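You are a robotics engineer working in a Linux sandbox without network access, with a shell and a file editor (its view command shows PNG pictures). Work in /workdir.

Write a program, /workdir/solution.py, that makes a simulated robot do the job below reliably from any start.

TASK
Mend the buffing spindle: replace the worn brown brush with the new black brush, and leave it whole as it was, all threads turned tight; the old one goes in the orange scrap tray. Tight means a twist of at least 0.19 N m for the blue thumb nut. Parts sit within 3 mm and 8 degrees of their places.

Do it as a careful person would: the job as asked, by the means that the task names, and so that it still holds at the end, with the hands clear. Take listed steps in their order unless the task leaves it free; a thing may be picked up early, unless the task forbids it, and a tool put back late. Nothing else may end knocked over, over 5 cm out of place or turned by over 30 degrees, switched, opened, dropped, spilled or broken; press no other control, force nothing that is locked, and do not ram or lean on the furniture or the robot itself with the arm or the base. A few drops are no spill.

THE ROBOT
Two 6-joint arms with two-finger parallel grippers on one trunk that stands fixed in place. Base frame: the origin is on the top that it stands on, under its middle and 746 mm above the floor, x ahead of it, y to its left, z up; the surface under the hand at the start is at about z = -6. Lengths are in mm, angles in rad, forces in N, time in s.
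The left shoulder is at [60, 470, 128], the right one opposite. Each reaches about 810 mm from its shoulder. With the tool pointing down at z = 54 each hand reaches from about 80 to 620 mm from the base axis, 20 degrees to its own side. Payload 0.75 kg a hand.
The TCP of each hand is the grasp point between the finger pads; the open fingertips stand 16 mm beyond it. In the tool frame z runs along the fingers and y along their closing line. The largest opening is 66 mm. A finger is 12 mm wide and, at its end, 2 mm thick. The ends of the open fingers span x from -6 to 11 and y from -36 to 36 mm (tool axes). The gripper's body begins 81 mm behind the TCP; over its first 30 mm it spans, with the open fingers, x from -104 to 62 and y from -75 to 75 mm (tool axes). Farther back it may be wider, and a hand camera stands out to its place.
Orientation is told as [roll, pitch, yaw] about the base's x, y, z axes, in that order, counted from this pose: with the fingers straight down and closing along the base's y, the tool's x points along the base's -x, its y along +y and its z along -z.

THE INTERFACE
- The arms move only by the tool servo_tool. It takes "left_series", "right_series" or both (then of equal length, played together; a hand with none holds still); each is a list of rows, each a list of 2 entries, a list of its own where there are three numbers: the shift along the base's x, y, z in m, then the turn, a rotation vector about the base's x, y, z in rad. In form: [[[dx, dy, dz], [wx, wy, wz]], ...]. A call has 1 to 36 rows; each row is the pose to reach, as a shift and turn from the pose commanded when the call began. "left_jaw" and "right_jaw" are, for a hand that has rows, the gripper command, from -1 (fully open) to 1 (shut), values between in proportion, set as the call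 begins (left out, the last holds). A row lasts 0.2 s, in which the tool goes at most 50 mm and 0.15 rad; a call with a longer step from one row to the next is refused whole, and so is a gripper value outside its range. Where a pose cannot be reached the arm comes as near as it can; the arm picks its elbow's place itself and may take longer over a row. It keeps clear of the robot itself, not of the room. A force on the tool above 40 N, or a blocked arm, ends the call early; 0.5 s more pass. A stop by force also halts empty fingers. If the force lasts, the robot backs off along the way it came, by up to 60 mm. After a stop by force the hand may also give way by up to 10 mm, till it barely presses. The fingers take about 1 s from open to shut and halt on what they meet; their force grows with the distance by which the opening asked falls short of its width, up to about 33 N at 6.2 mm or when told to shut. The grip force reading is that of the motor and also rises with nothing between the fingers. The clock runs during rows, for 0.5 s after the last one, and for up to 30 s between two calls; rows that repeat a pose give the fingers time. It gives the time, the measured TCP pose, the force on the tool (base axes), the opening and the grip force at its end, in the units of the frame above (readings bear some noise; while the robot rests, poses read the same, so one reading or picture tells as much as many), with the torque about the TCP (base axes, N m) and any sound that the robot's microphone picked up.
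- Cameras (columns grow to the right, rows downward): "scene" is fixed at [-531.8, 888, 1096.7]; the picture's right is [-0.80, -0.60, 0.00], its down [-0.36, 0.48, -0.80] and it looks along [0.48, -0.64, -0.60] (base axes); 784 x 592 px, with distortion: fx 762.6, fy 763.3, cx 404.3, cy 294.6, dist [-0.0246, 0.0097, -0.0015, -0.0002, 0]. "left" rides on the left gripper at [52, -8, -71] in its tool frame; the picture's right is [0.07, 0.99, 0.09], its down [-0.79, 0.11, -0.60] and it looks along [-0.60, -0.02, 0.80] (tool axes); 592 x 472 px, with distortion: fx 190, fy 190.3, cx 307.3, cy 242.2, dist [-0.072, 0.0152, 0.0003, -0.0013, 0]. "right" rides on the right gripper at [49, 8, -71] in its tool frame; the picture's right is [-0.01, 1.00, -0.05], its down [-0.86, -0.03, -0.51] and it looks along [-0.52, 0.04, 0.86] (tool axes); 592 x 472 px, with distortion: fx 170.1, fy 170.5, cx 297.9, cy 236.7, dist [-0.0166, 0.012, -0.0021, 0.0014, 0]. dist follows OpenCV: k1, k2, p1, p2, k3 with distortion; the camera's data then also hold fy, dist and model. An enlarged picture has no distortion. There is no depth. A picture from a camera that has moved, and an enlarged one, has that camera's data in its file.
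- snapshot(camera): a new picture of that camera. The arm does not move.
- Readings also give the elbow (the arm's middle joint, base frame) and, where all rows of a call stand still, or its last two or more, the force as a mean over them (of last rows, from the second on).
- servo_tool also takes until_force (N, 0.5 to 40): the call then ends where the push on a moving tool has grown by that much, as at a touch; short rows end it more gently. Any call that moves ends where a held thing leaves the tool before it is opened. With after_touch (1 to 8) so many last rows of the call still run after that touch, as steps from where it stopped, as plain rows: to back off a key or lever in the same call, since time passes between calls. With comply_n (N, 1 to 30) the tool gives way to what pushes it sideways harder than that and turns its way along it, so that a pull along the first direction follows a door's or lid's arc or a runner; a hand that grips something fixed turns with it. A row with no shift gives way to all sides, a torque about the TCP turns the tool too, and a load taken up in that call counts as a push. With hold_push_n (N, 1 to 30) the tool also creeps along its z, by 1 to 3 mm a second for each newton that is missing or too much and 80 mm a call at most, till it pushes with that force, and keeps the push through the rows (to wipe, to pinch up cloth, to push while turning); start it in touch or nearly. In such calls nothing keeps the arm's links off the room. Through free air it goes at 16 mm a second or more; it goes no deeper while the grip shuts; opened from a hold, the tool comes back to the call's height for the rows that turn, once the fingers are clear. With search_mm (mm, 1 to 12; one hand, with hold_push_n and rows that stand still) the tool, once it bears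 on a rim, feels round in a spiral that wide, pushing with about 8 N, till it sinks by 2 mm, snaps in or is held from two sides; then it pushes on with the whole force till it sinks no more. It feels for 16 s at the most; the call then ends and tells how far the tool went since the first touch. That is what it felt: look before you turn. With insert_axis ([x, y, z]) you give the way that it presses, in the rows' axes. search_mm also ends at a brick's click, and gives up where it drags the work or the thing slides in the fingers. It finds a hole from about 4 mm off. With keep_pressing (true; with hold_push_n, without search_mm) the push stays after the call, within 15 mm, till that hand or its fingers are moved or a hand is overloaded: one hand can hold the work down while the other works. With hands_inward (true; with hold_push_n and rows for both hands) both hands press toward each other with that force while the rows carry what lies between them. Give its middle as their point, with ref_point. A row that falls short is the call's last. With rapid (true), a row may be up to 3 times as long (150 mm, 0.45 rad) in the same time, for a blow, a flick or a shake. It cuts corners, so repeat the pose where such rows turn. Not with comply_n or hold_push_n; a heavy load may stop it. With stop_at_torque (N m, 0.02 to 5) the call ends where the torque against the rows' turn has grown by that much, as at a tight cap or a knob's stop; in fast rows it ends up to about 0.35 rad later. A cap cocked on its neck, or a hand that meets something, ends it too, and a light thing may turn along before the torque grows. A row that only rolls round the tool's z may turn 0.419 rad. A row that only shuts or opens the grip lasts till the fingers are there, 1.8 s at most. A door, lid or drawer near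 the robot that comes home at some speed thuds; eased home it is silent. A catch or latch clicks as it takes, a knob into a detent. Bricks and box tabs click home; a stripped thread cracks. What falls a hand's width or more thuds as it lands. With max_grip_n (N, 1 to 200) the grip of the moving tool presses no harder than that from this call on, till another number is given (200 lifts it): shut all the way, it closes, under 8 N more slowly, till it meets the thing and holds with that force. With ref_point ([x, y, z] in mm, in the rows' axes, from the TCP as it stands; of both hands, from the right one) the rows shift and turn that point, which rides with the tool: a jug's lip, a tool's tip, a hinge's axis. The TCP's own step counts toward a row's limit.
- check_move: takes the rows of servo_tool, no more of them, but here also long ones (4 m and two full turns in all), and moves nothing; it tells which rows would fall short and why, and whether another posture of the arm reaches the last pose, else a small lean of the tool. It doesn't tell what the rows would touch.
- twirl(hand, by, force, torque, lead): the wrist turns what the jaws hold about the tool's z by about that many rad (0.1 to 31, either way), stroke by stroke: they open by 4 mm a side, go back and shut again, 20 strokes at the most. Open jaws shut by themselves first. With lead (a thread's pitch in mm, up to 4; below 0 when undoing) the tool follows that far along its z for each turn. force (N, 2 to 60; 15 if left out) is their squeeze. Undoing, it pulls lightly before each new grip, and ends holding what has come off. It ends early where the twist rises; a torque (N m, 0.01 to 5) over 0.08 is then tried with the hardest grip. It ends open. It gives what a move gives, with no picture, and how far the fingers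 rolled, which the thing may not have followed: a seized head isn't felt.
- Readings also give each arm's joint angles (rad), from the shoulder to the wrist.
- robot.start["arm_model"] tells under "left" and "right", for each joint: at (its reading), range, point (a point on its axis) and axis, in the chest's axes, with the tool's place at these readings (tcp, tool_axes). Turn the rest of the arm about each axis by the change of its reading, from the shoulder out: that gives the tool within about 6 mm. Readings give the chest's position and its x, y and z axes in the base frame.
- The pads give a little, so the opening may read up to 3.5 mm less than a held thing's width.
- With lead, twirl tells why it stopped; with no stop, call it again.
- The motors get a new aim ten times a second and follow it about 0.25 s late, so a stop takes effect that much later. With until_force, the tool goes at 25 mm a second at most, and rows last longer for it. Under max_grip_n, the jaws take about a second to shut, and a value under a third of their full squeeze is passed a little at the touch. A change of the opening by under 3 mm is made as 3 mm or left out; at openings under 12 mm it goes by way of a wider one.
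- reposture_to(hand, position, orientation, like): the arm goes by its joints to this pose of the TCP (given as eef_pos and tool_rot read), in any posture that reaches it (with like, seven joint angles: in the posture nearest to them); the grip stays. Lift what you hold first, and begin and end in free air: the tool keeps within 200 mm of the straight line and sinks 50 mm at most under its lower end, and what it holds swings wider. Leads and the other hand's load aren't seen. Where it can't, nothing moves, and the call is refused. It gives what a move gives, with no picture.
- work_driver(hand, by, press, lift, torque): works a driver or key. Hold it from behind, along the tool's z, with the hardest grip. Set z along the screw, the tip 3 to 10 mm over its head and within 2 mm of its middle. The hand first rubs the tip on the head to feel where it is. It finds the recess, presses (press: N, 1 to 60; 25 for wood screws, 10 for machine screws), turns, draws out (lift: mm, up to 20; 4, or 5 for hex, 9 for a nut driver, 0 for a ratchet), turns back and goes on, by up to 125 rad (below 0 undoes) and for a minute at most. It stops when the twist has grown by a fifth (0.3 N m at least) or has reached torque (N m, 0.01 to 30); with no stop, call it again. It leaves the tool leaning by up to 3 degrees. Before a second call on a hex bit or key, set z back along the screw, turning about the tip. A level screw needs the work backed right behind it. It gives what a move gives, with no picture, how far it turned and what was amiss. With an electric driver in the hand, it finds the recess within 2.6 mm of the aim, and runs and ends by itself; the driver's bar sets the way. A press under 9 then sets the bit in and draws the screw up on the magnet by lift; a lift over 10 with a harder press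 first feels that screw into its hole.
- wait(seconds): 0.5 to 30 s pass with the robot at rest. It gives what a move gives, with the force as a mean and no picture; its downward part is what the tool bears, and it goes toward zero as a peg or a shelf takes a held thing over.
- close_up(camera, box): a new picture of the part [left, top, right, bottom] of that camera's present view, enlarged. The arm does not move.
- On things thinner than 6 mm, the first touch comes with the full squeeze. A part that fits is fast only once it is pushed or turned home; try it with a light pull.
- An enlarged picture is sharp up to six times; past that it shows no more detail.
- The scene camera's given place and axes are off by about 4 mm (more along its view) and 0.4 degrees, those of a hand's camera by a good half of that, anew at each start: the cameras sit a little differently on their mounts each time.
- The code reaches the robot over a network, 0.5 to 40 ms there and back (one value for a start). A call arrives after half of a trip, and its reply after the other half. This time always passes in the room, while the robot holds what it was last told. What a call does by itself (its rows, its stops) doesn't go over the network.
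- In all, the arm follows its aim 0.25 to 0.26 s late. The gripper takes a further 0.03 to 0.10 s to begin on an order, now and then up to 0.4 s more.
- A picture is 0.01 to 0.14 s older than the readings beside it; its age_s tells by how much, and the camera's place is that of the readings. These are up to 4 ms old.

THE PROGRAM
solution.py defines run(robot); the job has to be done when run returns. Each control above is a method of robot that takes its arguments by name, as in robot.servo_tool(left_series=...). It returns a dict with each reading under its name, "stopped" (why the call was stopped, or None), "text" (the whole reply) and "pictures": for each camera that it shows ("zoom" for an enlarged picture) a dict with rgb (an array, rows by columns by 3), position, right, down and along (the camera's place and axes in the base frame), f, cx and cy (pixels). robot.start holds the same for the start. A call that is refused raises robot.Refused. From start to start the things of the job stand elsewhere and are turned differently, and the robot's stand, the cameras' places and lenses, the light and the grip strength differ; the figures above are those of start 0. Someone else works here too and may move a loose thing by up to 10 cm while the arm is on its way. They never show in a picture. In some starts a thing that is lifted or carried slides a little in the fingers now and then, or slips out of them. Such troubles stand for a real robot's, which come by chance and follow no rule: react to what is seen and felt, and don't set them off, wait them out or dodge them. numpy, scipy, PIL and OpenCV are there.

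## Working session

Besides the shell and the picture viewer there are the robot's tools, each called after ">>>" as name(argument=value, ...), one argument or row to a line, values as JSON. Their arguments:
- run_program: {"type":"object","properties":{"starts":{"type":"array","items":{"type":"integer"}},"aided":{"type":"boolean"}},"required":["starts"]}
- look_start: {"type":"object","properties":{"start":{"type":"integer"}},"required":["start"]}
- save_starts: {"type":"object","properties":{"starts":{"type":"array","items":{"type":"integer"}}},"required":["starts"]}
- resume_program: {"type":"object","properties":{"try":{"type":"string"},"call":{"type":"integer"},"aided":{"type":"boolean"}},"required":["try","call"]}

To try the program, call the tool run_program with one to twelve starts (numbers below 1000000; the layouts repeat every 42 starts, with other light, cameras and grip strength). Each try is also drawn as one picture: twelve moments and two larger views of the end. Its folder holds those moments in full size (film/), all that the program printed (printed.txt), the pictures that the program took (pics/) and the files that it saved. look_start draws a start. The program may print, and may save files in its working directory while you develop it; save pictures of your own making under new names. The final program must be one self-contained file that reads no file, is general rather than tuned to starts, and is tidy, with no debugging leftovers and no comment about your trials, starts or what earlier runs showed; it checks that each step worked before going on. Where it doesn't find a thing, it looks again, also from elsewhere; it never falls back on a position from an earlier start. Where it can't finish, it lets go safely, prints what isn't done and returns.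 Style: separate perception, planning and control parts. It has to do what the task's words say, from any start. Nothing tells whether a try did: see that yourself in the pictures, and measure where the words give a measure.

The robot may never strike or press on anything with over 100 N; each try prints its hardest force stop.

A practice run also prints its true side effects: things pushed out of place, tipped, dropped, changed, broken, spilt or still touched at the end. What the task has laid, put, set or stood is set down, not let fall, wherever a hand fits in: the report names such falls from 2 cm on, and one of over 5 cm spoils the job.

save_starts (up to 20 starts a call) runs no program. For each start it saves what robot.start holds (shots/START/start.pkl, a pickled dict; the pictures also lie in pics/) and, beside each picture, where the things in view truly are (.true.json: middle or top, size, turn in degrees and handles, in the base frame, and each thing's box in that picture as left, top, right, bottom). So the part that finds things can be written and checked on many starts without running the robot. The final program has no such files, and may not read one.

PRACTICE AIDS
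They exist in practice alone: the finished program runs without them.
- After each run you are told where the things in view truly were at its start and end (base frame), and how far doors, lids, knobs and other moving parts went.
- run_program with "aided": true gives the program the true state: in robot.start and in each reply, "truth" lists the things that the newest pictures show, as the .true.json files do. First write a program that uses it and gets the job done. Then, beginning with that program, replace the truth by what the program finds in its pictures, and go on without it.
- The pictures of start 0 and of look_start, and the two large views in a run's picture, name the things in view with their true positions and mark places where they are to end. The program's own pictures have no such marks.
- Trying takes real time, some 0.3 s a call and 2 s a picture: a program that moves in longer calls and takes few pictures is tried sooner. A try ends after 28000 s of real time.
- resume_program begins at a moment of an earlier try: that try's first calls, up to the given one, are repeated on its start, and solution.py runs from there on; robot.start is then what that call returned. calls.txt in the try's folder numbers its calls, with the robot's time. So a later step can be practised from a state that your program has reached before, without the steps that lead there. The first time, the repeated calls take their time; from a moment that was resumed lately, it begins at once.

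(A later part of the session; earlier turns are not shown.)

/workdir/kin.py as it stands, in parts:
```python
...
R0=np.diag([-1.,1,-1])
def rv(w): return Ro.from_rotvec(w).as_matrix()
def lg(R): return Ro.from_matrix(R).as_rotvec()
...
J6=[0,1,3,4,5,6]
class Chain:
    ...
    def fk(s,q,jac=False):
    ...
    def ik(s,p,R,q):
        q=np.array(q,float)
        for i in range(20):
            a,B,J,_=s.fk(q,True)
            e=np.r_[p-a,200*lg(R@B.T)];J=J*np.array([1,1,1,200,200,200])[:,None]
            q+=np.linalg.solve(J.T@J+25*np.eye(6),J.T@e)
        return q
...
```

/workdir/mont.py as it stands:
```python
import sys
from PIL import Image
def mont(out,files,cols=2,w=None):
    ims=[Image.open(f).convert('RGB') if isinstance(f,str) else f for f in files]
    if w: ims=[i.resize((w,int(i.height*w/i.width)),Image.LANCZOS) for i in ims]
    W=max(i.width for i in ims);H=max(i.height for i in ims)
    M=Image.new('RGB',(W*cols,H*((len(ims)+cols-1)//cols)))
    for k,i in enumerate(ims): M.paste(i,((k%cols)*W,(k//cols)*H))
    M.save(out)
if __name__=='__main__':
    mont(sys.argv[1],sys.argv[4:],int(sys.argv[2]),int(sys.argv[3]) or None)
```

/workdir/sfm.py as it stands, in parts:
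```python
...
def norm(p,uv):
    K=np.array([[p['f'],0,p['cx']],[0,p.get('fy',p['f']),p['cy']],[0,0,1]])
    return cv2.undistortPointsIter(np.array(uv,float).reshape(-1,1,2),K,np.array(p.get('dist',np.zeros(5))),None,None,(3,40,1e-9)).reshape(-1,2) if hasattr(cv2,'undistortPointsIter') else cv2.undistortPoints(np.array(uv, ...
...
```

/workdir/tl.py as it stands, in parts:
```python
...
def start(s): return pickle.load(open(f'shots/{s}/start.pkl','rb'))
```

```bash
cd /workdir; d=$(ls -d runs/* | tail -1); cut -c1-220 $d/printed.txt; python3 mont.py v/a.png 4 400 $d/z*.png
```

```text
back 21.2 [201.38  35.76 149.47] tilt [-0.46  1.68] q6 -2.78 F [-2.3 -4.3 -1.5] M [-0.09 -0.01  0.07] w 44.8 2.5  []
  goto 5 [-4.71 -4.29  2.4 ] stopped in row 1 (left hand): the force on the tool passed its limit at 40 N (the readings are from after the stop); the commanded pose is now the measured one
shut 26.6 [190.52  31.   144.36] tilt [-0.49 -1.77] q6 -2.80 F [-2.9 -1.  -0.4] M [-0.33 -0.06  0.06] w 29.2 32.5  ['stops so far: 1, the hardest at 40 N']
turn 28.2 [205.56  38.97 146.89] tilt [0.8  0.26] q6 -1.56 F [-0.4  1.9 -0.2] M [ 0.03 -0.02  0.04] w 0.0 24.6 stopped in row 4 (left hand): the held thing left the tool; the commanded pose is now the measured one ['stop
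back 31.3 [205.21  39.27 148.63] tilt [-1.07  0.73] q6 -2.81 F [-2.8  6.9 -2. ] M [-0.19 -0.14  0.03] w 44.4 0.3  ['stops so far: 1, the hardest at 40 N']
  goto 8 [-0.64 -0.52  2.07] 
shut 43.0 [195.07  35.66 145.32] tilt [-0.54 -0.69] q6 -2.83 F [ -1.3 -10.5   8.1] M [-0.21 -0.06  0.09] w 18.9 33.4  ['stops so far: 1, the hardest at 40 N']
turn 46.6 [216.36  53.19 136.35] tilt [0.52 1.57] q6 2.78 F [-0.1  8.8  0.4] M [-0.14  0.02 -0.03] w 0.0 25.5  ['stops so far: 1, the hardest at 40 N']
    T ('pindle', [191.0, 53.0, 66.0], -157.0, 0) ('mb nut', [191.0, 53.0, 128.0], -157.0, 0)
back 52.1 [205.73  47.47 126.66] tilt [0.94 2.24] q6 -2.79 F [ 2.1 -4.8 -2.4] M [-0.18 -0.09 -0.02] w 43.7 0.1  ['stops so far: 1, the hardest at 40 N']
  goto 8 [-0.37  0.2  -1.65] 
shut 59.5 [202.83  39.21 141.44] tilt [-0.14 -0.06] q6 -2.80 F [ 0.6 -4.5 -0.6] M [0.05 0.02 0.  ] w 24.8 32.8  ['stops so far: 1, the hardest at 40 N']
turn 63.0 [195.95  33.56 143.99] tilt [-1.33 -0.71] q6 2.79 F [  0.7 -14.5  -0.7] M [ 0.19 -0.11  0.02] w 24.4 33.0  ['stops so far: 1, the hardest at 40 N']
back 67.9 [208.29  38.77 149.47] tilt [-0.51 -0.35] q6 -2.79 F [ 2.2 -5.3  0.9] M [0.13 0.11 0.03] w 43.7 0.1  ['stops so far: 1, the hardest at 40 N']
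  goto 5 [ 0.97  0.2  -0.09] 
shut 73.0 [201.22  37.65 144.91] tilt [-0.09 -0.59] q6 -2.80 F [-1.1 -4.5 -1.8] M [ 0.08 -0.03  0.07] w 26.6 32.9  ['stops so far: 1, the hardest at 40 N']
turn 76.6 [195.98  32.56 145.98] tilt [-1.45 -1.13] q6 2.77 F [  1.5 -14.3  -2. ] M [-0.08  0.21  0.  ] w 25.9 32.9  ['stops so far: 1, the hardest at 40 N']
    T ('pindle', [194.0, 48.0, 66.0], -153.0, 0) ('mb nut', [194.0, 48.0, 129.0], 3.0, 0)
back 81.5 [207.79  38.31 146.89] tilt [-0.15 -0.32] q6 -2.78 F [ 2.9 -9.1  0.3] M [ 0.14 -0.01  0.02] w 44.0 0.0  ['stops so far: 1, the hardest at 40 N']
  goto 1 [ 0.98 -0.03  0.08] 
shut 83.6 [199.61  37.92 144.86] tilt [-0.38 -0.51] q6 -2.82 F [  1.5 -13.8  -0.2] M [0.12 0.03 0.09] w 30.3 32.3  ['stops so far: 1, the hardest at 40 N']
turn 87.1 [197.24  37.23 146.51] tilt [-1.21 -0.97] q6 2.78 F [  2.1 -13.5   0.4] M [-0.01  0.25 -0.01] w 29.2 33.3  ['stops so far: 1, the hardest at 40 N']
back 91.7 [204.88  41.81 145.79] tilt [-0.21  0.39] q6 -2.79 F [ 2.1 -8.7  1.4] M [ 0.1  -0.06 -0.02] w 44.0 0.1  ['stops so far: 1, the hardest at 40 N']
  goto 7 [-0.17 -0.69  0.53] 
shut 98.5 [202.31  38.24 145.99] tilt [-0.14 -0.35] q6 -2.81 F [  2.4 -10.4   2. ] M [0.14 0.07 0.06] w 28.9 32.7  ['stops so far: 1, the hardest at 40 N']
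turn 102.0 [196.2   35.02 147.72] tilt [-0.89 -0.84] q6 2.79 F [-1.2 -8.9 -2.3] M [-0.17 -0.24  0.01] w 28.5 33.3  ['stops so far: 1, the hardest at 40 N']
    T ('pindle', [194.0, 47.0, 67.0], -152.0, 1) ('mb nut', [194.0, 47.0, 132.0], 177.0, 1)
back 107.0 [207.07  38.82 149.21] tilt [-0.18 -0.47] q6 -2.78 F [ 1.6 -8.3 -1.9] M [ 0.17 -0.02  0.09] w 44.0 1.0  ['stops so far: 1, the hardest at 40 N']
  goto 8 [-2.83  0.11 -0.37] 
shut 114.3 [202.41  38.33 147.94] tilt [-0.37 -0.34] q6 -2.81 F [-4.9 -5.9  0. ] M [0.33 0.11 0.08] w 30.0 32.7  ['stops so far: 1, the hardest at 40 N']
turn 117.9 [213.67  39.64 147.65] tilt [-0.84 -1.07] q6 2.78 F [ -0.1 -11.7   0.6] M [ 0.04 -0.19  0.  ] w 30.0 32.8  ['stops so far: 1, the hardest at 40 N']
back 122.5 [225.57  44.03 149.32] tilt [ 0.5  -0.09] q6 -2.77 F [  4.1 -11.6   2. ] M [0.12 0.04 0.06] w 44.0 0.6  ['stops so far: 1, the hardest at 40 N']
  goto 8 [ 2.46 -0.58  0.21] 
shut 129.7 [213.08  43.11 148.21] tilt [0.39 0.08] q6 -2.81 F [6.2 2.2 0.9] M [ 0.03 -0.19  0.02] w 31.1 33.1  ['stops so far: 1, the hardest at 40 N']
turn 133.2 [189.85  36.47 150.33] tilt [-2.23  0.44] q6 2.79 F [-0.1 -2.3  1.7] M [ 0.28 -0.12  0.04] w 30.3 32.5  ['stops so far: 1, the hardest at 40 N']
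    T ('pindle', [186.0, 46.0, 68.0], -114.0, 2) ('mb nut', [187.0, 44.0, 134.0], -166.0, 2)
back 138.2 [184.35  31.58 155.03] tilt [-1.47  0.05] q6 -2.77 F [-0.4 -6.6  5.9] M [0.2  0.05 0.08] w 44.0 0.1  ['stops so far: 1, the hardest at 40 N']
  goto 8 [-3.72 -0.88 -2.04] 
shut 145.6 [196.64  36.28 147.86] tilt [-0.42 -0.46] q6 -2.80 F [-5.7 -2.1 -0.1] M [-0.29  0.    0.1 ] w 24.8 33.0  ['stops so far: 1, the hardest at 40 N']
turn 147.9 [215.72  46.01 153.4 ] tilt [-1.33  0.61] q6 -0.04 F [-1.5  2.2 -1.3] M [-0.15 -0.08  0.  ] w 0.0 25.8 stopped in row 8 (left hand): the held thing left the tool; the commanded pose is now the measured one ['s
back 151.6 [216.57  47.97 155.08] tilt [-0.79  2.66] q6 -2.78 F [-2.4  7.7 -2.1] M [-0.17 -0.06  0.01] w 44.0 0.0  ['stops so far: 1, the hardest at 40 N']
  goto 6 [4.23 0.95 5.01] stopped in row 1 (left hand): the force on the tool passed its limit at 40 N (the readings are from after the stop); the commanded pose is now the measured one
shut 158.1 [210.45  41.63 154.56] tilt [ 0.16 -0.56] q6 -2.81 F [-1.3  2.3 -0.4] M [-0.06  0.01  0.  ] w 0.0 16.3  ['stops so far: 2, the hardest at 40 N']
turn 161.6 [209.84  40.57 153.27] tilt [-1.15 -0.76] q6 2.78 F [ 2.  -7.4  1.7] M [ 0.13  0.07 -0.01] w 0.0 16.9  ['stops so far: 2, the hardest at 40 N']
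    T ('pindle', [191.0, 50.0, 66.0], -118.0, 0) ('mb nut', [191.0, 50.0, 131.0], 22.0, 0)
back 166.9 [210.2   40.49 148.12] tilt [0.38 0.74] q6 -2.78 F [ 1.9 -9.  -0.4] M [ 0.04 -0.1  -0.02] w 44.0 0.1  ['stops so far: 2, the hardest at 40 N']
  goto 7 [ 0.5  -0.43  0.09] 
shut 173.6 [200.2   35.89 150.49] tilt [-0.19 -0.96] q6 -2.81 F [  0.1 -11.2  -0.2] M [ 0.13 -0.09  0.  ] w 24.1 33.3  ['stops so far: 2, the hardest at 40 N']
turn 175.9 [207.18  42.   159.03] tilt [-0.27  1.02] q6 -0.39 F [ 0.9  0.4 -0.6] M [-0.11 -0.1  -0.01] w 0.0 24.0 stopped in row 7 (left hand): the held thing left the tool; the commanded pose is now the measured one ['s
back 179.6 [206.08  42.44 161.36] tilt [-1.49  1.92] q6 -2.80 F [-2.7  8.7 -2.4] M [-0.21 -0.02 -0.01] w 44.4 0.0  ['stops so far: 2, the hardest at 40 N']
  goto 6 [0.48 0.34 0.21] 
shut 185.5 [202.49  37.58 151.32] tilt [-0.03 -0.7 ] q6 -2.81 F [-3.7  4.7  0.2] M [-0.08 -0.13  0.04] w 28.1 32.6  ['stops so far: 2, the hardest at 40 N']
turn 189.0 [192.02  26.35 155.33] tilt [-0.98 -2.14] q6 2.79 F [  2.  -18.4   7. ] M [-0.01  0.36  0.06] w 24.4 33.0  ['stops so far: 2, the hardest at 40 N']
    T ('pindle', [191.0, 39.0, 69.0], -107.0, 3) ('mb nut', [191.0, 43.0, 136.0], -8.0, 3)
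back 194.1 [217.01  35.39 154.67] tilt [ 0.64 -1.24] q6 -2.77 F [  7.9 -17.8   6.3] M [0.   0.   0.25] w 44.8 0.9  ['stops so far: 2, the hardest at 40 N']
  goto 8 [ 2.3  -0.31  1.06] 
shut 201.5 [207.59  41.08 155.53] tilt [ 0.27 -0.52] q6 -2.80 F [-4.  -9.5  0.1] M [-0.15  0.21 -0.05] w 30.7 33.2  ['stops so far: 2, the hardest at 40 N']
turn 205.1 [231.89  53.86 155.8 ] tilt [0.07 0.02] q6 2.78 F [ 0.3 -1.7  1.4] M [ 0.34  0.16 -0.03] w 30.0 32.6  ['stops so far: 2, the hardest at 40 N']
back 209.7 [234.65  50.4  156.22] tilt [1.69 0.29] q6 -2.78 F [  3.8 -10.4   0.8] M [ 0.16  0.   -0.01] w 44.0 0.1  ['stops so far: 2, the hardest at 40 N']
  goto 8 [3.1  0.57 3.42] 
shut 217.6 [217.34  47.01 155.95] tilt [0.58 0.3 ] q6 -2.81 F [10.5 11.6 25.5] M [ 0.28 -0.2  -0.04] w 0.0 25.9  ['stops so far: 2, the hardest at 40 N']
turn 221.1 [167.63  34.44 130.17] tilt [-1.76  4.06] q6 2.81 F [-0.4  3.3  0.8] M [ 0.09 -0.06  0.04] w 0.0 25.6  ['stops so far: 2, the hardest at 40 N']
    T ('pindle', [221.0, 66.0, 66.0], -29.0, 0) ('mb nut', [221.0, 66.0, 133.0], 122.0, 0)
                                                                                                                                                                                                                            
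```

View /workdir/v/a.png

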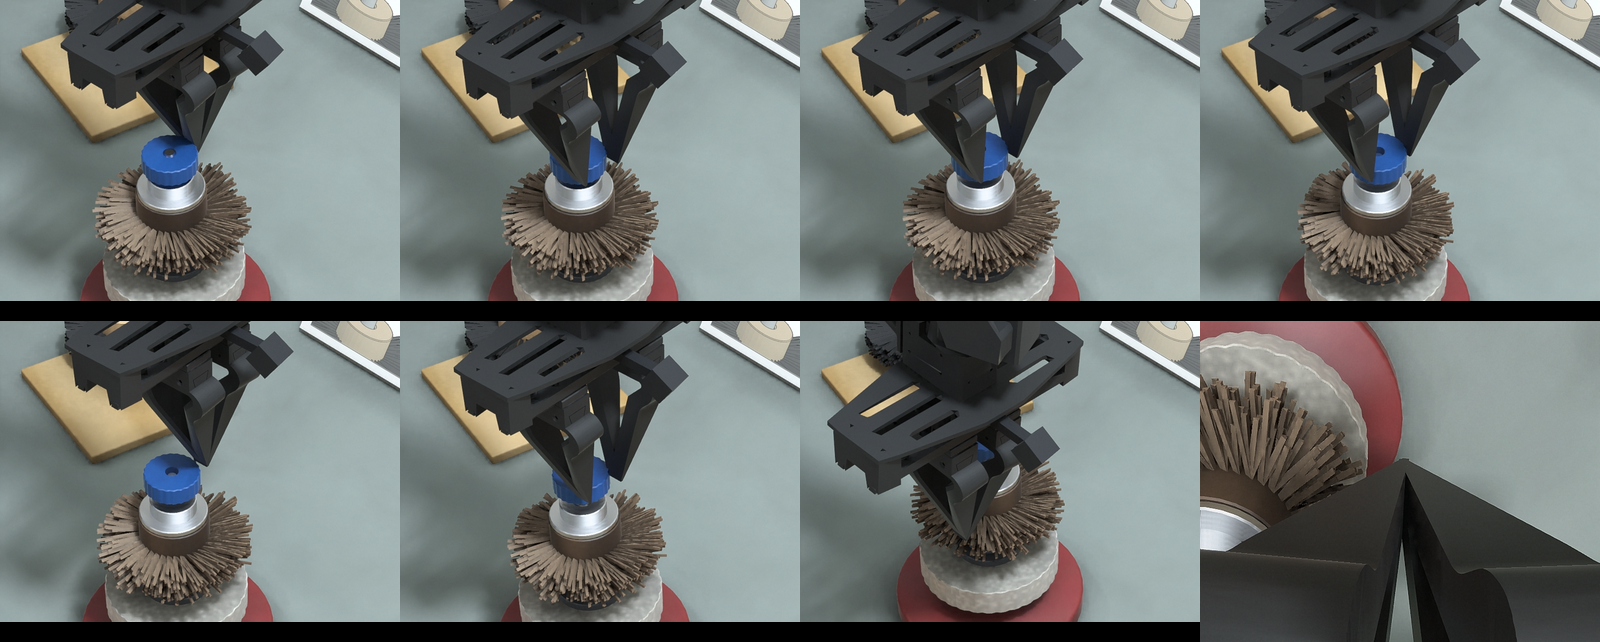

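```bash
cd /workdir; cat > ctl.py <<'E'
from kin import *
from PIL import Image
import pickle
np.set_printoptions(precision=1,suppress=True,linewidth=200)
LAG=np.array([1.5,9,2.5,2,2,2])*1e-3
class Arm:
    def __init__(s,rig,st,h,off):
        s.rig=rig;s.h=h;s.ch=Chain(st,h);s.off=np.array(off);s.lag=np.zeros(6);s.aim=s.ch.q0.copy()
    def read(s,r):
        h=s.h;s.q=s.ch.ik(*pose(r,h),np.array(r[h+'_joint angles'])[J6]);s.F=np.array(r[h+'_wrist_force']);s.M=np.array(r[h+'_moment']);s.w=r[h+'_width'];s.g=r[h+'_grasp_force']
    def pose(s): return s.ch.fk(s.q+s.off)
    def show(s,tag,r=None):
        p,R=s.pose();print(tag,s.rig.last['clock'],p,'tilt',np.degrees(R[:2,2]),'q6 %.2f'%s.q[5],'lag',((s.q-s.aim)*1000).round().astype(int),'F',s.F,'Mz',s.M[2],'w',s.w,s.g,(r or {}).get('stopped') or '',*(extra(r) if r else ''))
    def play(s,aims,**k):
        p0,R0_=s.ch.fk(s.aim);rows=[]
        for q in aims:
            p,R=s.ch.fk(q);rows.append([list((p-p0)/1000),list(lg(R@R0_.T))])
        r=s.rig.call('servo_tool',**{s.h+'_series':rows},**k);s.aim=np.array(aims[-1])
        if 'now the measured' in r['text']: s.aim=s.q.copy();s.lag*=0
        return r
    def follow(s,qs,hold=0,**k):
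        lag=s.lag.copy();prev=q0=s.q;aims=[];bias=s.aim-s.q-s.lag
        for q in qs:
            lag=np.clip(lag+(q-prev)*LAG/0.0015,-LAG,LAG);prev=q
            aims.append(q+lag+bias)
        r=s.play(aims+aims[-1:]*hold,**k)
        if not r['stopped']: s.lag=np.clip(s.aim-bias-s.q,-LAG,LAG)
        return r
    def line(s,p,R,step=25,**k):
        p0,R0_=s.pose();w=lg(R@R0_.T);n=int(min(34,max(1,np.ceil(np.linalg.norm(p-p0)/step),np.ceil(np.linalg.norm(w)/0.11))));q=s.q+s.off;qs=[]
        for t in np.arange(1,n+1)/n:
            q=s.ch.ik(p0+(p-p0)*t,rv(w*t)@R0_,q);qs.append(q-s.off)
        s.want=qs[-1]
        return s.follow(qs,**k)
    def goto(s,p,R,tol=0.8,step=25,v=False,**k):
        p=np.array(p,float);es=[]
        for i in range(8):
            a=s.aim.copy();r=s.line(p,R,step,**k);e=s.pose()[0]-p;es.append(np.linalg.norm(e))
            if v: print('      daim',(s.aim-a)*1000,'err',(s.q-s.want)*1000,e)
            if np.linalg.norm(e)<tol or r['stopped']: break
        print('  goto',np.array(es),r['stopped'] or '');return r
    def jaw(s,w,n=3,**k):
        return s.play([s.aim]*n,**{s.h+'_jaw':1-2*w/66},**k)
    def roll(s,q6,step=0.4,**k):
        d=q6-s.aim[5];n=int(np.ceil(abs(d)/step))
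        return s.play([s.aim+np.eye(6)[5]*d*(i+1)/n for i in range(n)],**k)
def extra(r): return [l for l in r['text'].split('\n') if not l.startswith(('left_','right_','clock','chest','left joints','right joints','stop'))]
class Rig:
    def __init__(s,robot,st,offs):
        s.arms={h:Arm(s,st,h,offs[h]) for h in('left','right')};s.robot=robot;s.take(robot.start);s.n=0
        if robot.start['clock']>0:
            for a in s.arms.values(): a.aim=a.q.copy()
    def take(s,r):
        if 'left_eef_pos' in r:
            s.last=r
            for a in s.arms.values(): a.read(r)
        return r
    def call(s,name,**k): return s.take(getattr(s.robot,name)(**k))
    def zoom(s,cam,box,name):
        r=s.robot.close_up(camera=cam,box=box);Image.fromarray(r['pictures']['zoom']['rgb']).save(f'z{s.n:02d}_{name}.png');s.n+=1;return r
def yaw(a): return rv([0,0,a])@R0
def rig8(robot):
    st=pickle.load(open('/workdir/shots/8/start.pkl','rb'))
    rig=Rig(robot,st,dict(left=np.array([-1.73,-0.02,-1.1,7.2,-0.84,-1.08])/100,right=np.array([-1.39,-0.13,0.06,0.71,1.56,-2.97])/100))
    p=st['pictures']['scene']
    def sz(name,c=(206,41,130),r=90,names=('nut','spindle')):
        c=np.array(c)-p['position'];z=c@p['along'];u=p['cx']+p['f']*(c@p['right'])/z;v=p['cy']+p['f']*(c@p['down'])/z;r=r*p['f']/z
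        o=rig.zoom('scene',[int(u-r),int(v-r),int(u+r),int(v+r)],name)
        print('    T',*[(t['name'][-6:],t['centre'],t['yaw'],t['tilt']) for t in o['truth'] if any(n in t['name'] for n in names)])
        return {t['name']:t for t in o['truth']}
    return rig,sz
E
cat > solution.py <<'E'
import sys; sys.path.insert(0,'/workdir')
from ctl import *
def run(robot):
    rig,sz=rig8(robot)
    L=rig.arms['left'];Rr=rig.arms['right']
    Rr.goto([200,-300,300],yaw(0),10)
    sp=np.array([206,41,136.])
    L.goto(sp+[0,0,50],yaw(-0.6),v=True);L.show('at')
    for k in ({},dict(rapid=True)):
        for q6 in (-2.8,0,2.8,-2.8,2.8):
            try: r=L.roll(q6,**k);L.show('roll',r)
            except robot.Refused as e: print(e)
    L.roll(0.66)
    rng=np.random.default_rng(0)
    for i in range(10): L.goto(sp+[0,0,50]+rng.normal(size=3)*4,yaw(-0.6),v=i<4)
    print(' '*1500)
E
```

```text
(no output)
```

>>> run_program(
  starts=[8],
  aided=true,
)

```text
start 8: the program ran to its end; ended at 72 s after 66 calls; force stops 0; side effects: none; picture: runs/011_start8/film.png
truly, at the start (base frame, mm): buffing spindle middle [206.0, 41.0, 66.0], turned -144.0 degrees; cotton buffing wheel middle [206.0, 41.0, 38.0], turned -144.0 degrees; new black brush middle [386.0, 269.0, 26.0], turned 23.0 degrees; clamp flange middle [206.0, 41.0, 112.0], turned -144.0 degrees; blue thumb nut middle [206.0, 41.0, 128.0], turned -144.0 degrees; worn brown brush middle [206.0, 41.0, 85.0], turned -144.0 degrees; scrap top [310.0, -179.0, 0.0], turned -92.0 degrees; brush board middle [354.0, 242.0, 7.0], turned -110.0 degrees; orange scrap tray middle [310.0, -179.0, 12.0], turned -92.0 degrees; leaflet middle [569.0, -36.0, 129.0], turned -97.0 degrees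; red plug middle [197.0, -444.0, 2.0], turned 28.0 degrees; red lead middle [286.0, -481.0, -1.0]
truly, at the end (base frame, mm): buffing spindle middle [206.0, 41.0, 66.0], turned -144.0 degrees; cotton buffing wheel middle [206.0, 41.0, 38.0], turned -144.0 degrees; new black brush middle [386.0, 269.0, 26.0], turned 23.0 degrees; clamp flange middle [206.0, 41.0, 112.0], turned -144.0 degrees; blue thumb nut middle [206.0, 41.0, 128.0], turned -144.0 degrees; worn brown brush middle [206.0, 41.0, 85.0], turned -144.0 degrees; scrap top [310.0, -179.0, 0.0], turned -92.0 degrees; orange scrap tray middle [310.0, -179.0, 12.0], turned -92.0 degrees; brush board middle [354.0, 242.0, 7.0], turned -110.0 degrees; red plug middle [197.0, -444.0, 2.0], turned 28.0 degrees; red lead middle [286.0, -481.0, -1.0]; leaflet middle [569.0, -36.0, 129.0], turned -97.0 degrees; red plug middle [224.0, -561.0, 2.0], turned 131.0 degrees
15.1 -14.6  38.   -3.2 -19.1 -15.1] err [ 0.4  5.1 -5.6  2.1  4.2  1.2] [-0.4 -0.8 -0.6]
      daim [-0.4 -5.1  5.6 -2.1 -4.2 -1.2] err [ 0.2  4.6 -4.1  1.6  5.8 -1.1] [-0.4 -0.1 -0.9]
      daim [-0.2 -4.6  4.1 -1.6 -5.8  2.7] err [ 0.6 -1.   2.  -0.8  2.1 -0.3] [-0.4  0.8 -0.2]
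      daim [-0.6  6.7 -5.   1.8 -2.1  0.8] err [ 0.6 -1.   1.7 -0.8  2.4 -0.4] [-0.4  0.8 -0.1]
      daim [-0.6  6.8 -1.7  1.8 -2.4  0.5] err [ 0.5 -1.1  1.1 -0.5 -3.2 -0.2] [ 0.  -0.4  0.2]
  goto [1.1 0.9 0.9 0.9 0.4] 
      daim [ 28.5  14.  -25.2   0.6  18.7  26.2] err [  0.1 -11.1  14.8  -1.3 -13.3  -3.9] [-0.1  1.1  0.6]
      daim [ -0.2  11.1 -14.8   1.3  13.3   3.9] err [-0.5 -4.1  1.5  1.  -2.4 -3.3] [-0.   0.1  1.4]
      daim [ 0.5  4.1 -1.5 -2.4  2.4  3.3] err [-1.   3.9 -4.5  1.3  5.9 -0.3] [ 0.2  0.1 -0.4]
  goto [1.2 1.4 0.5] 
  goto [3.1 0.9 1.  0.9 1.6 1.  0.9 1. ] 
  goto [1.4 0.4] 
  goto [2.4 0.3] 
  goto [2.5 0.9 1.  0.7] 
  goto [2.5 1.2 0.8] 
  goto [3.8 1.5 1.3 3.3 3.2 0.8 0.9 2.4]
```

```bash
cd /workdir; d=$(ls -d runs/* | tail -1); cut -c1-220 $d/printed.txt
```

```text
  goto [5.5] 
      daim [ 383.3  210.1  -75.2  -74.9 -127.  -223.8] err [ 1.5 -2.7 15.5  2.8 -6.1  0.1] [-1.9  1.7 -3.5]
      daim [ -2.9   2.7 -15.5  -2.8   6.1  -0.1] err [ 0.2  1.3 -0.4  1.3 -4.3 -1.4] [-0.  -1.1 -0.4]
      daim [-0.2 -8.8  1.2 -1.3  4.3  3.2] err [-1.7  0.9 -3.6  2.1  3.4 -3.8] [0.4 0.  0.7]
  goto [4.3 1.2 0.8] 
at 5.6 [206.4  41.  186.7] tilt [-0.1  0. ] q6 0.65 lag [ 0 -2 13  8 -4 -4] F [-2.2  7.  -3.9] Mz -0.06 w 65.9 0.0 
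roll 7.9 [208.1  42.5 189.8] tilt [0.1 1.8] q6 -2.79 lag [  2  16 -25  -7  43   8] F [-2.5  8.4 -2.6] Mz 0.0 w 65.9 0.0 
roll 9.9 [208.   39.2 184.5] tilt [-0.7  0.6] q6 -0.01 lag [ -5  17  -9  14  13 -13] F [  3.4 -10.    3.1] Mz 0.0 w 65.9 0.1 
roll 12.0 [208.5  42.1 184.8] tilt [0.6 1.8] q6 2.80 lag [  4  16  -8 -14  24  -2] F [-1.8  5.5 -2.9] Mz -0.04 w 65.9 0.1 
roll 15.3 [208.2  42.5 189.4] tilt [0.2 2. ] q6 -2.79 lag [  2  18 -27  -9  46  11] F [-1.6  4.2 -0.9] Mz 0.02 w 65.9 0.0 
roll 18.6 [208.7  41.8 184.6] tilt [0.7 1.7] q6 2.80 lag [  5  16  -7 -15  21  -1] F [-2.   4.9 -3.3] Mz -0.01 w 65.9 0.1 
roll 22.1 [208.2  41.7 189.6] tilt [0.3 1.8] q6 -2.79 lag [  3  17 -26 -10  41  10] F [-0.4  1.   1.7] Mz 0.04 w 65.9 0.1 
roll 24.0 [208.1  38.7 183.4] tilt [-0.7  0.5] q6 -0.01 lag [ -5  18  -6  14   7 -12] F [ 3.4 -8.2  0.4] Mz 0.01 w 65.9 0.1 
roll 26.0 [208.   41.6 184.3] tilt [0.8 1.9] q6 2.80 lag [  7  17  -8 -18  22   4] F [-0.7  2.8 -1.8] Mz -0.02 w 65.9 0.1 
roll 29.3 [207.9  42.3 189.2] tilt [0.1 2. ] q6 -2.79 lag [  3  18 -26  -8  45   9] F [-1.2  6.4 -2.5] Mz -0.01 w 65.9 0.1 
roll 32.8 [208.1  42.3 185.6] tilt [0.7 1.8] q6 2.80 lag [  6  15  -8 -16  25  -1] F [-1.3  6.9 -2.8] Mz -0.03 w 65.9 0.0 
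      daim [  2.6 -24.1   1.5   4.    7.  -11.7] err [-1.3 -7.3  1.1 -2.5 -0.6  0.2] [0.9 0.9 3. ]
      daim [ 1.3 18.  -3.   2.5  0.6 -0.2] err [ -1.5 -10.5   2.6   6.2  -1.   -7.4] [-0.8  0.8  4. ]
      daim [ 1.5 10.5 -2.6 -6.2  1.   7.4] err [-1.4 -7.   1.8  4.8  1.1 -8.2] [-0.6  0.9  2.7]
      daim [ 1.4  7.  -1.8 -4.8 -2.5  8.2] err [ 0.5  4.2  1.  -4.3  2.2  2.2] [ 0.5  0.6 -2.2]
      daim [ -1.  -18.   -1.    4.3  -2.2  -4. ] err [ 0.1  5.5 -2.1 -2.1  3.5  1.6] [ 0.4  0.1 -1.9]
      daim [-0.2 -5.5  5.   2.1 -3.5 -1.6] err [ 1.5  3.6  0.2 -4.6 -4.9  3.6] [ 0.6 -1.  -1.7]
      daim [-1.7 -3.6 -0.7  4.6  4.9 -3.6] err [ 1.2  2.4  0.9 -3.  -5.7  3.3] [ 0.4 -1.  -1.4]
      daim [-1.2 -2.4 -2.5  3.   5.7 -3.3] err [ 0.5  0.7 -1.4  1.9  7.7 -4.5] [-0.9  1.   0.1]
  goto [3.2 4.2 2.9 2.3 1.9 2.1 1.7 1.4] 
      daim [ 1.7 23.  -6.8 -4.  -8.5  5.9] err [-0.5 -5.7  4.9  2.7 -2.6 -5. ] [-0.5  0.7  1.1]
      daim [ 1.1  5.7 -4.9 -2.7  4.   5. ] err [ 0.2 -2.2 -4.4  1.   1.2  1.6] [-0.1 -0.6  2.3]
      daim [-0.5  2.2  5.  -1.  -2.8 -3.8] err [-1.  -2.6 -3.6  3.5 -2.5  0.5] [ 0.1 -1.1  2.3]
      daim [ 1.5  2.6  3.6 -3.5  2.8 -0.5] err [-0.6  0.2 -3.7  0.8 -0.6  0.9] [ 0.4 -0.8  1. ]
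      daim [ 0.6 -1.5  3.7 -0.8  0.6 -0.9] err [-0.2  1.5  0.5 -1.   1.5  0.4] [ 0.2  0.4 -0.8]
      daim [  0.2 -10.6  -1.3   2.3  -3.5  -0.4] err [ 0.7  1.1  1.2 -3.   0.2  0.5] [ 0.2  0.3 -0.9]
      daim [-1.5 -5.9 -3.3  3.  -0.5 -0.5] err [ 0.9  1.3  0.9 -2.4 -3.8  0.9] [ 0.3 -0.6 -0.8]
      daim [-1.5 -1.3 -0.9  2.4  4.  -0.9] err [ 0.8 -0.   3.3  1.4 -6.6  0.8] [-0.4 -0.8 -1. ]
  goto [1.4 2.4 2.5 1.3 0.9 0.9 1.1 1.3] 
      daim [-15.1 -14.6  38.   -3.2 -19.1 -15.1] err [ 0.4  5.1 -5.6  2.1  4.2  1.2] [-0.4 -0.8 -0.6]
      daim [-0.4 -5.1  5.6 -2.1 -4.2 -1.2] err [ 0.2  4.6 -4.1  1.6  5.8 -1.1] [-0.4 -0.1 -0.9]
      daim [-0.2 -4.6  4.1 -1.6 -5.8  2.7] err [ 0.6 -1.   2.  -0.8  2.1 -0.3] [-0.4  0.8 -0.2]
      daim [-0.6  6.7 -5.   1.8 -2.1  0.8] err [ 0.6 -1.   1.7 -0.8  2.4 -0.4] [-0.4  0.8 -0.1]
      daim [-0.6  6.8 -1.7  1.8 -2.4  0.5] err [ 0.5 -1.1  1.1 -0.5 -3.2 -0.2] [ 0.  -0.4  0.2]
  goto [1.1 0.9 0.9 0.9 0.4] 
      daim [ 28.5  14.  -25.2   0.6  18.7  26.2] err [  0.1 -11.1  14.8  -1.3 -13.3  -3.9] [-0.1  1.1  0.6]
      daim [ -0.2  11.1 -14.8   1.3  13.3   3.9] err [-0.5 -4.1  1.5  1.  -2.4 -3.3] [-0.   0.1  1.4]
      daim [ 0.5  4.1 -1.5 -2.4  2.4  3.3] err [-1.   3.9 -4.5  1.3  5.9 -0.3] [ 0.2  0.1 -0.4]
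  goto [1.2 1.4 0.5] 
  goto [3.1 0.9 1.  0.9 1.6 1.  0.9 1. ] 
  goto [1.4 0.4] 
  goto [2.4 0.3] 
  goto [2.5 0.9 1.  0.7] 
  goto [2.5 1.2 0.8] 
  goto [3.8 1.5 1.3 3.3 3.2 0.8 0.9 2.4] 
                                                                                                                                                                                                                            
```

```bash
cd /workdir && ls -la && cat kin.py && cat ctl.py && cat solution.py
```

```text
total 84
drwxr-xr-x  8 agent agent 4096 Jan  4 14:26 .
drwxr-xr-x 22 root  root  4096 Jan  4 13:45 ..
drwxr-xr-x  2 agent agent 4096 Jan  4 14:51 __pycache__
-rw-r--r--  1 agent agent 3979 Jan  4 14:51 ctl.py
-rw-r--r--  1 agent agent 2240 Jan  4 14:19 fit.py
-rw-r--r--  1 agent agent 2355 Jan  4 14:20 fit2.py
-rw-r--r--  1 agent agent 1220 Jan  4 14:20 fit3.py
-rw-r--r--  1 agent agent 3248 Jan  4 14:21 fit4.py
-rw-r--r--  1 agent agent 3585 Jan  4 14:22 fit5.py
-rw-r--r--  1 agent agent 3790 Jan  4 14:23 fit6.py
-rw-r--r--  1 agent agent 1420 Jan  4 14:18 kin.py
-rw-r--r--  1 agent agent  537 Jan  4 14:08 mont.py
drwxr-xr-x  2 agent agent 4096 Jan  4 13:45 pics
drwxr-xr-x 15 agent agent 4096 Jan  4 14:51 runs
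-rw-r--r--  1 agent agent 4148 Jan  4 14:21 sfm.py
drwxr-xr-x 62 agent agent 4096 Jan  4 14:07 shots
-rw-r--r--  1 agent agent  593 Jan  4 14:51 solution.py
drwxr-xr-x  3 agent agent 4096 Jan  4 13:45 start0
-rw-r--r--  1 agent agent  286 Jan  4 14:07 tl.py
drwxr-xr-x  2 agent agent 4096 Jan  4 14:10 v
import numpy as np
from scipy.spatial.transform import Rotation as Ro
R0=np.diag([-1.,1,-1])
def rv(w): return Ro.from_rotvec(w).as_matrix()
def lg(R): return Ro.from_matrix(R).as_rotvec()
def pose(o,h): return np.array(o[h+'_eef_pos']),Ro.from_euler('xyz',o[h+'_tool_rot']).as_matrix()@R0
def ortho(M):
    u,_,v=np.linalg.svd(M);return u@v
J6=[0,1,3,4,5,6]
class Chain:
    def __init__(s,st,h):
        m=st['arm_model'][h];c=np.array(st['chest position'])
        s.q0=np.array(m['at'])[J6];s.pt=np.array(m['point'])[J6]+c;s.ax=np.array(m['axis'])[J6];s.ax/=np.linalg.norm(s.ax,axis=1)[:,None]
        s.p=np.array(m['tcp'])+c;s.R=ortho(np.array(m['tool_axes']).T)
    def fk(s,q,jac=False):
        R=np.eye(3);t=np.zeros(3);A=[];P=[]
        for i in range(6):
            A.append(R@s.ax[i]);P.append(R@s.pt[i]+t)
            Q=rv(s.ax[i]*(q[i]-s.q0[i]));t=t+R@(s.pt[i]-Q@s.pt[i]);R=R@Q
        p=R@s.p+t
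        if jac:
            A=np.array(A);P=np.array(P)
            return p,R@s.R,np.vstack([np.cross(A,p-P).T,A.T]),P
        return p,R@s.R
    def ik(s,p,R,q):
        q=np.array(q,float)
        for i in range(20):
            a,B,J,_=s.fk(q,True)
            e=np.r_[p-a,200*lg(R@B.T)];J=J*np.array([1,1,1,200,200,200])[:,None]
            q+=np.linalg.solve(J.T@J+25*np.eye(6),J.T@e)
        return q
def campose(p): return np.array(p['position']),ortho(np.array([p['right'],p['down'],p['along']]).T)
from kin import *
from PIL import Image
import pickle
np.set_printoptions(precision=1,suppress=True,linewidth=200)
LAG=np.array([1.5,9,2.5,2,2,2])*1e-3
class Arm:
    def __init__(s,rig,st,h,off):
        s.rig=rig;s.h=h;s.ch=Chain(st,h);s.off=np.array(off);s.lag=np.zeros(6);s.aim=s.ch.q0.copy()
    def read(s,r):
        h=s.h;s.q=s.ch.ik(*pose(r,h),np.array(r[h+'_joint angles'])[J6]);s.F=np.array(r[h+'_wrist_force']);s.M=np.array(r[h+'_moment']);s.w=r[h+'_width'];s.g=r[h+'_grasp_force']
    def pose(s): return s.ch.fk(s.q+s.off)
    def show(s,tag,r=None):
        p,R=s.pose();print(tag,s.rig.last['clock'],p,'tilt',np.degrees(R[:2,2]),'q6 %.2f'%s.q[5],'lag',((s.q-s.aim)*1000).round().astype(int),'F',s.F,'Mz',s.M[2],'w',s.w,s.g,(r or {}).get('stopped') or '',*(extra(r) if r else ''))
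    def play(s,aims,**k):
        p0,R0_=s.ch.fk(s.aim);rows=[]
        for q in aims:
            p,R=s.ch.fk(q);rows.append([list((p-p0)/1000),list(lg(R@R0_.T))])
        r=s.rig.call('servo_tool',**{s.h+'_series':rows},**k);s.aim=np.array(aims[-1])
        if 'now the measured' in r['text']: s.aim=s.q.copy();s.lag*=0
        return r
    def follow(s,qs,hold=0,**k):
        lag=s.lag.copy();prev=q0=s.q;aims=[];bias=s.aim-s.q-s.lag
        for q in qs:
            lag=np.clip(lag+(q-prev)*LAG/0.0015,-LAG,LAG);prev=q
            aims.append(q+lag+bias)
        r=s.play(aims+aims[-1:]*hold,**k)
        if not r['stopped']: s.lag=np.clip(s.aim-bias-s.q,-LAG,LAG)
        return r
    def line(s,p,R,step=25,**k):
        p0,R0_=s.pose();w=lg(R@R0_.T);n=int(min(34,max(1,np.ceil(np.linalg.norm(p-p0)/step),np.ceil(np.linalg.norm(w)/0.11))));q=s.q+s.off;qs=[]
        for t in np.arange(1,n+1)/n:
            q=s.ch.ik(p0+(p-p0)*t,rv(w*t)@R0_,q);qs.append(q-s.off)
        s.want=qs[-1]
        return s.follow(qs,**k)
    def goto(s,p,R,tol=0.8,step=25,v=False,**k):
        p=np.array(p,float);es=[]
        for i in range(8):
            a=s.aim.copy();r=s.line(p,R,step,**k);e=s.pose()[0]-p;es.append(np.linalg.norm(e))
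            if v: print('      daim',(s.aim-a)*1000,'err',(s.q-s.want)*1000,e)
            if np.linalg.norm(e)<tol or r['stopped']: break
        print('  goto',np.array(es),r['stopped'] or '');return r
    def jaw(s,w,n=3,**k):
        return s.play([s.aim]*n,**{s.h+'_jaw':1-2*w/66},**k)
    def roll(s,q6,step=0.4,**k):
        d=q6-s.aim[5];n=int(np.ceil(abs(d)/step))
        return s.play([s.aim+np.eye(6)[5]*d*(i+1)/n for i in range(n)],**k)
def extra(r): return [l for l in r['text'].split('\n') if not l.startswith(('left_','right_','clock','chest','left joints','right joints','stop'))]
class Rig:
    def __init__(s,robot,st,offs):
        s.arms={h:Arm(s,st,h,offs[h]) for h in('left','right')};s.robot=robot;s.take(robot.start);s.n=0
        if robot.start['clock']>0:
            for a in s.arms.values(): a.aim=a.q.copy()
    def take(s,r):
        if 'left_eef_pos' in r:
            s.last=r
            for a in s.arms.values(): a.read(r)
        return r
    def call(s,name,**k): return s.take(getattr(s.robot,name)(**k))
    def zoom(s,cam,box,name):
        r=s.robot.close_up(camera=cam,box=box);Image.fromarray(r['pictures']['zoom']['rgb']).save(f'z{s.n:02d}_{name}.png');s.n+=1;return r
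def yaw(a): return rv([0,0,a])@R0
def rig8(robot):
    st=pickle.load(open('/workdir/shots/8/start.pkl','rb'))
    rig=Rig(robot,st,dict(left=np.array([-1.73,-0.02,-1.1,7.2,-0.84,-1.08])/100,right=np.array([-1.39,-0.13,0.06,0.71,1.56,-2.97])/100))
    p=st['pictures']['scene']
    def sz(name,c=(206,41,130),r=90,names=('nut','spindle')):
        c=np.array(c)-p['position'];z=c@p['along'];u=p['cx']+p['f']*(c@p['right'])/z;v=p['cy']+p['f']*(c@p['down'])/z;r=r*p['f']/z
        o=rig.zoom('scene',[int(u-r),int(v-r),int(u+r),int(v+r)],name)
        print('    T',*[(t['name'][-6:],t['centre'],t['yaw'],t['tilt']) for t in o['truth'] if any(n in t['name'] for n in names)])
        return {t['name']:t for t in o['truth']}
    return rig,sz
import sys; sys.path.insert(0,'/workdir')
from ctl import *
def run(robot):
    rig,sz=rig8(robot)
    L=rig.arms['left'];Rr=rig.arms['right']
    Rr.goto([200,-300,300],yaw(0),10)
    sp=np.array([206,41,136.])
    L.goto(sp+[0,0,50],yaw(-0.6),v=True);L.show('at')
    for k in ({},dict(rapid=True)):
        for q6 in (-2.8,0,2.8,-2.8,2.8):
            try: r=L.roll(q6,**k);L.show('roll',r)
            except robot.Refused as e: print(e)
    L.roll(0.66)
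    rng=np.random.default_rng(0)
    for i in range(10): L.goto(sp+[0,0,50]+rng.normal(size=3)*4,yaw(-0.6),v=i<4)
    print(' '*1500)
```

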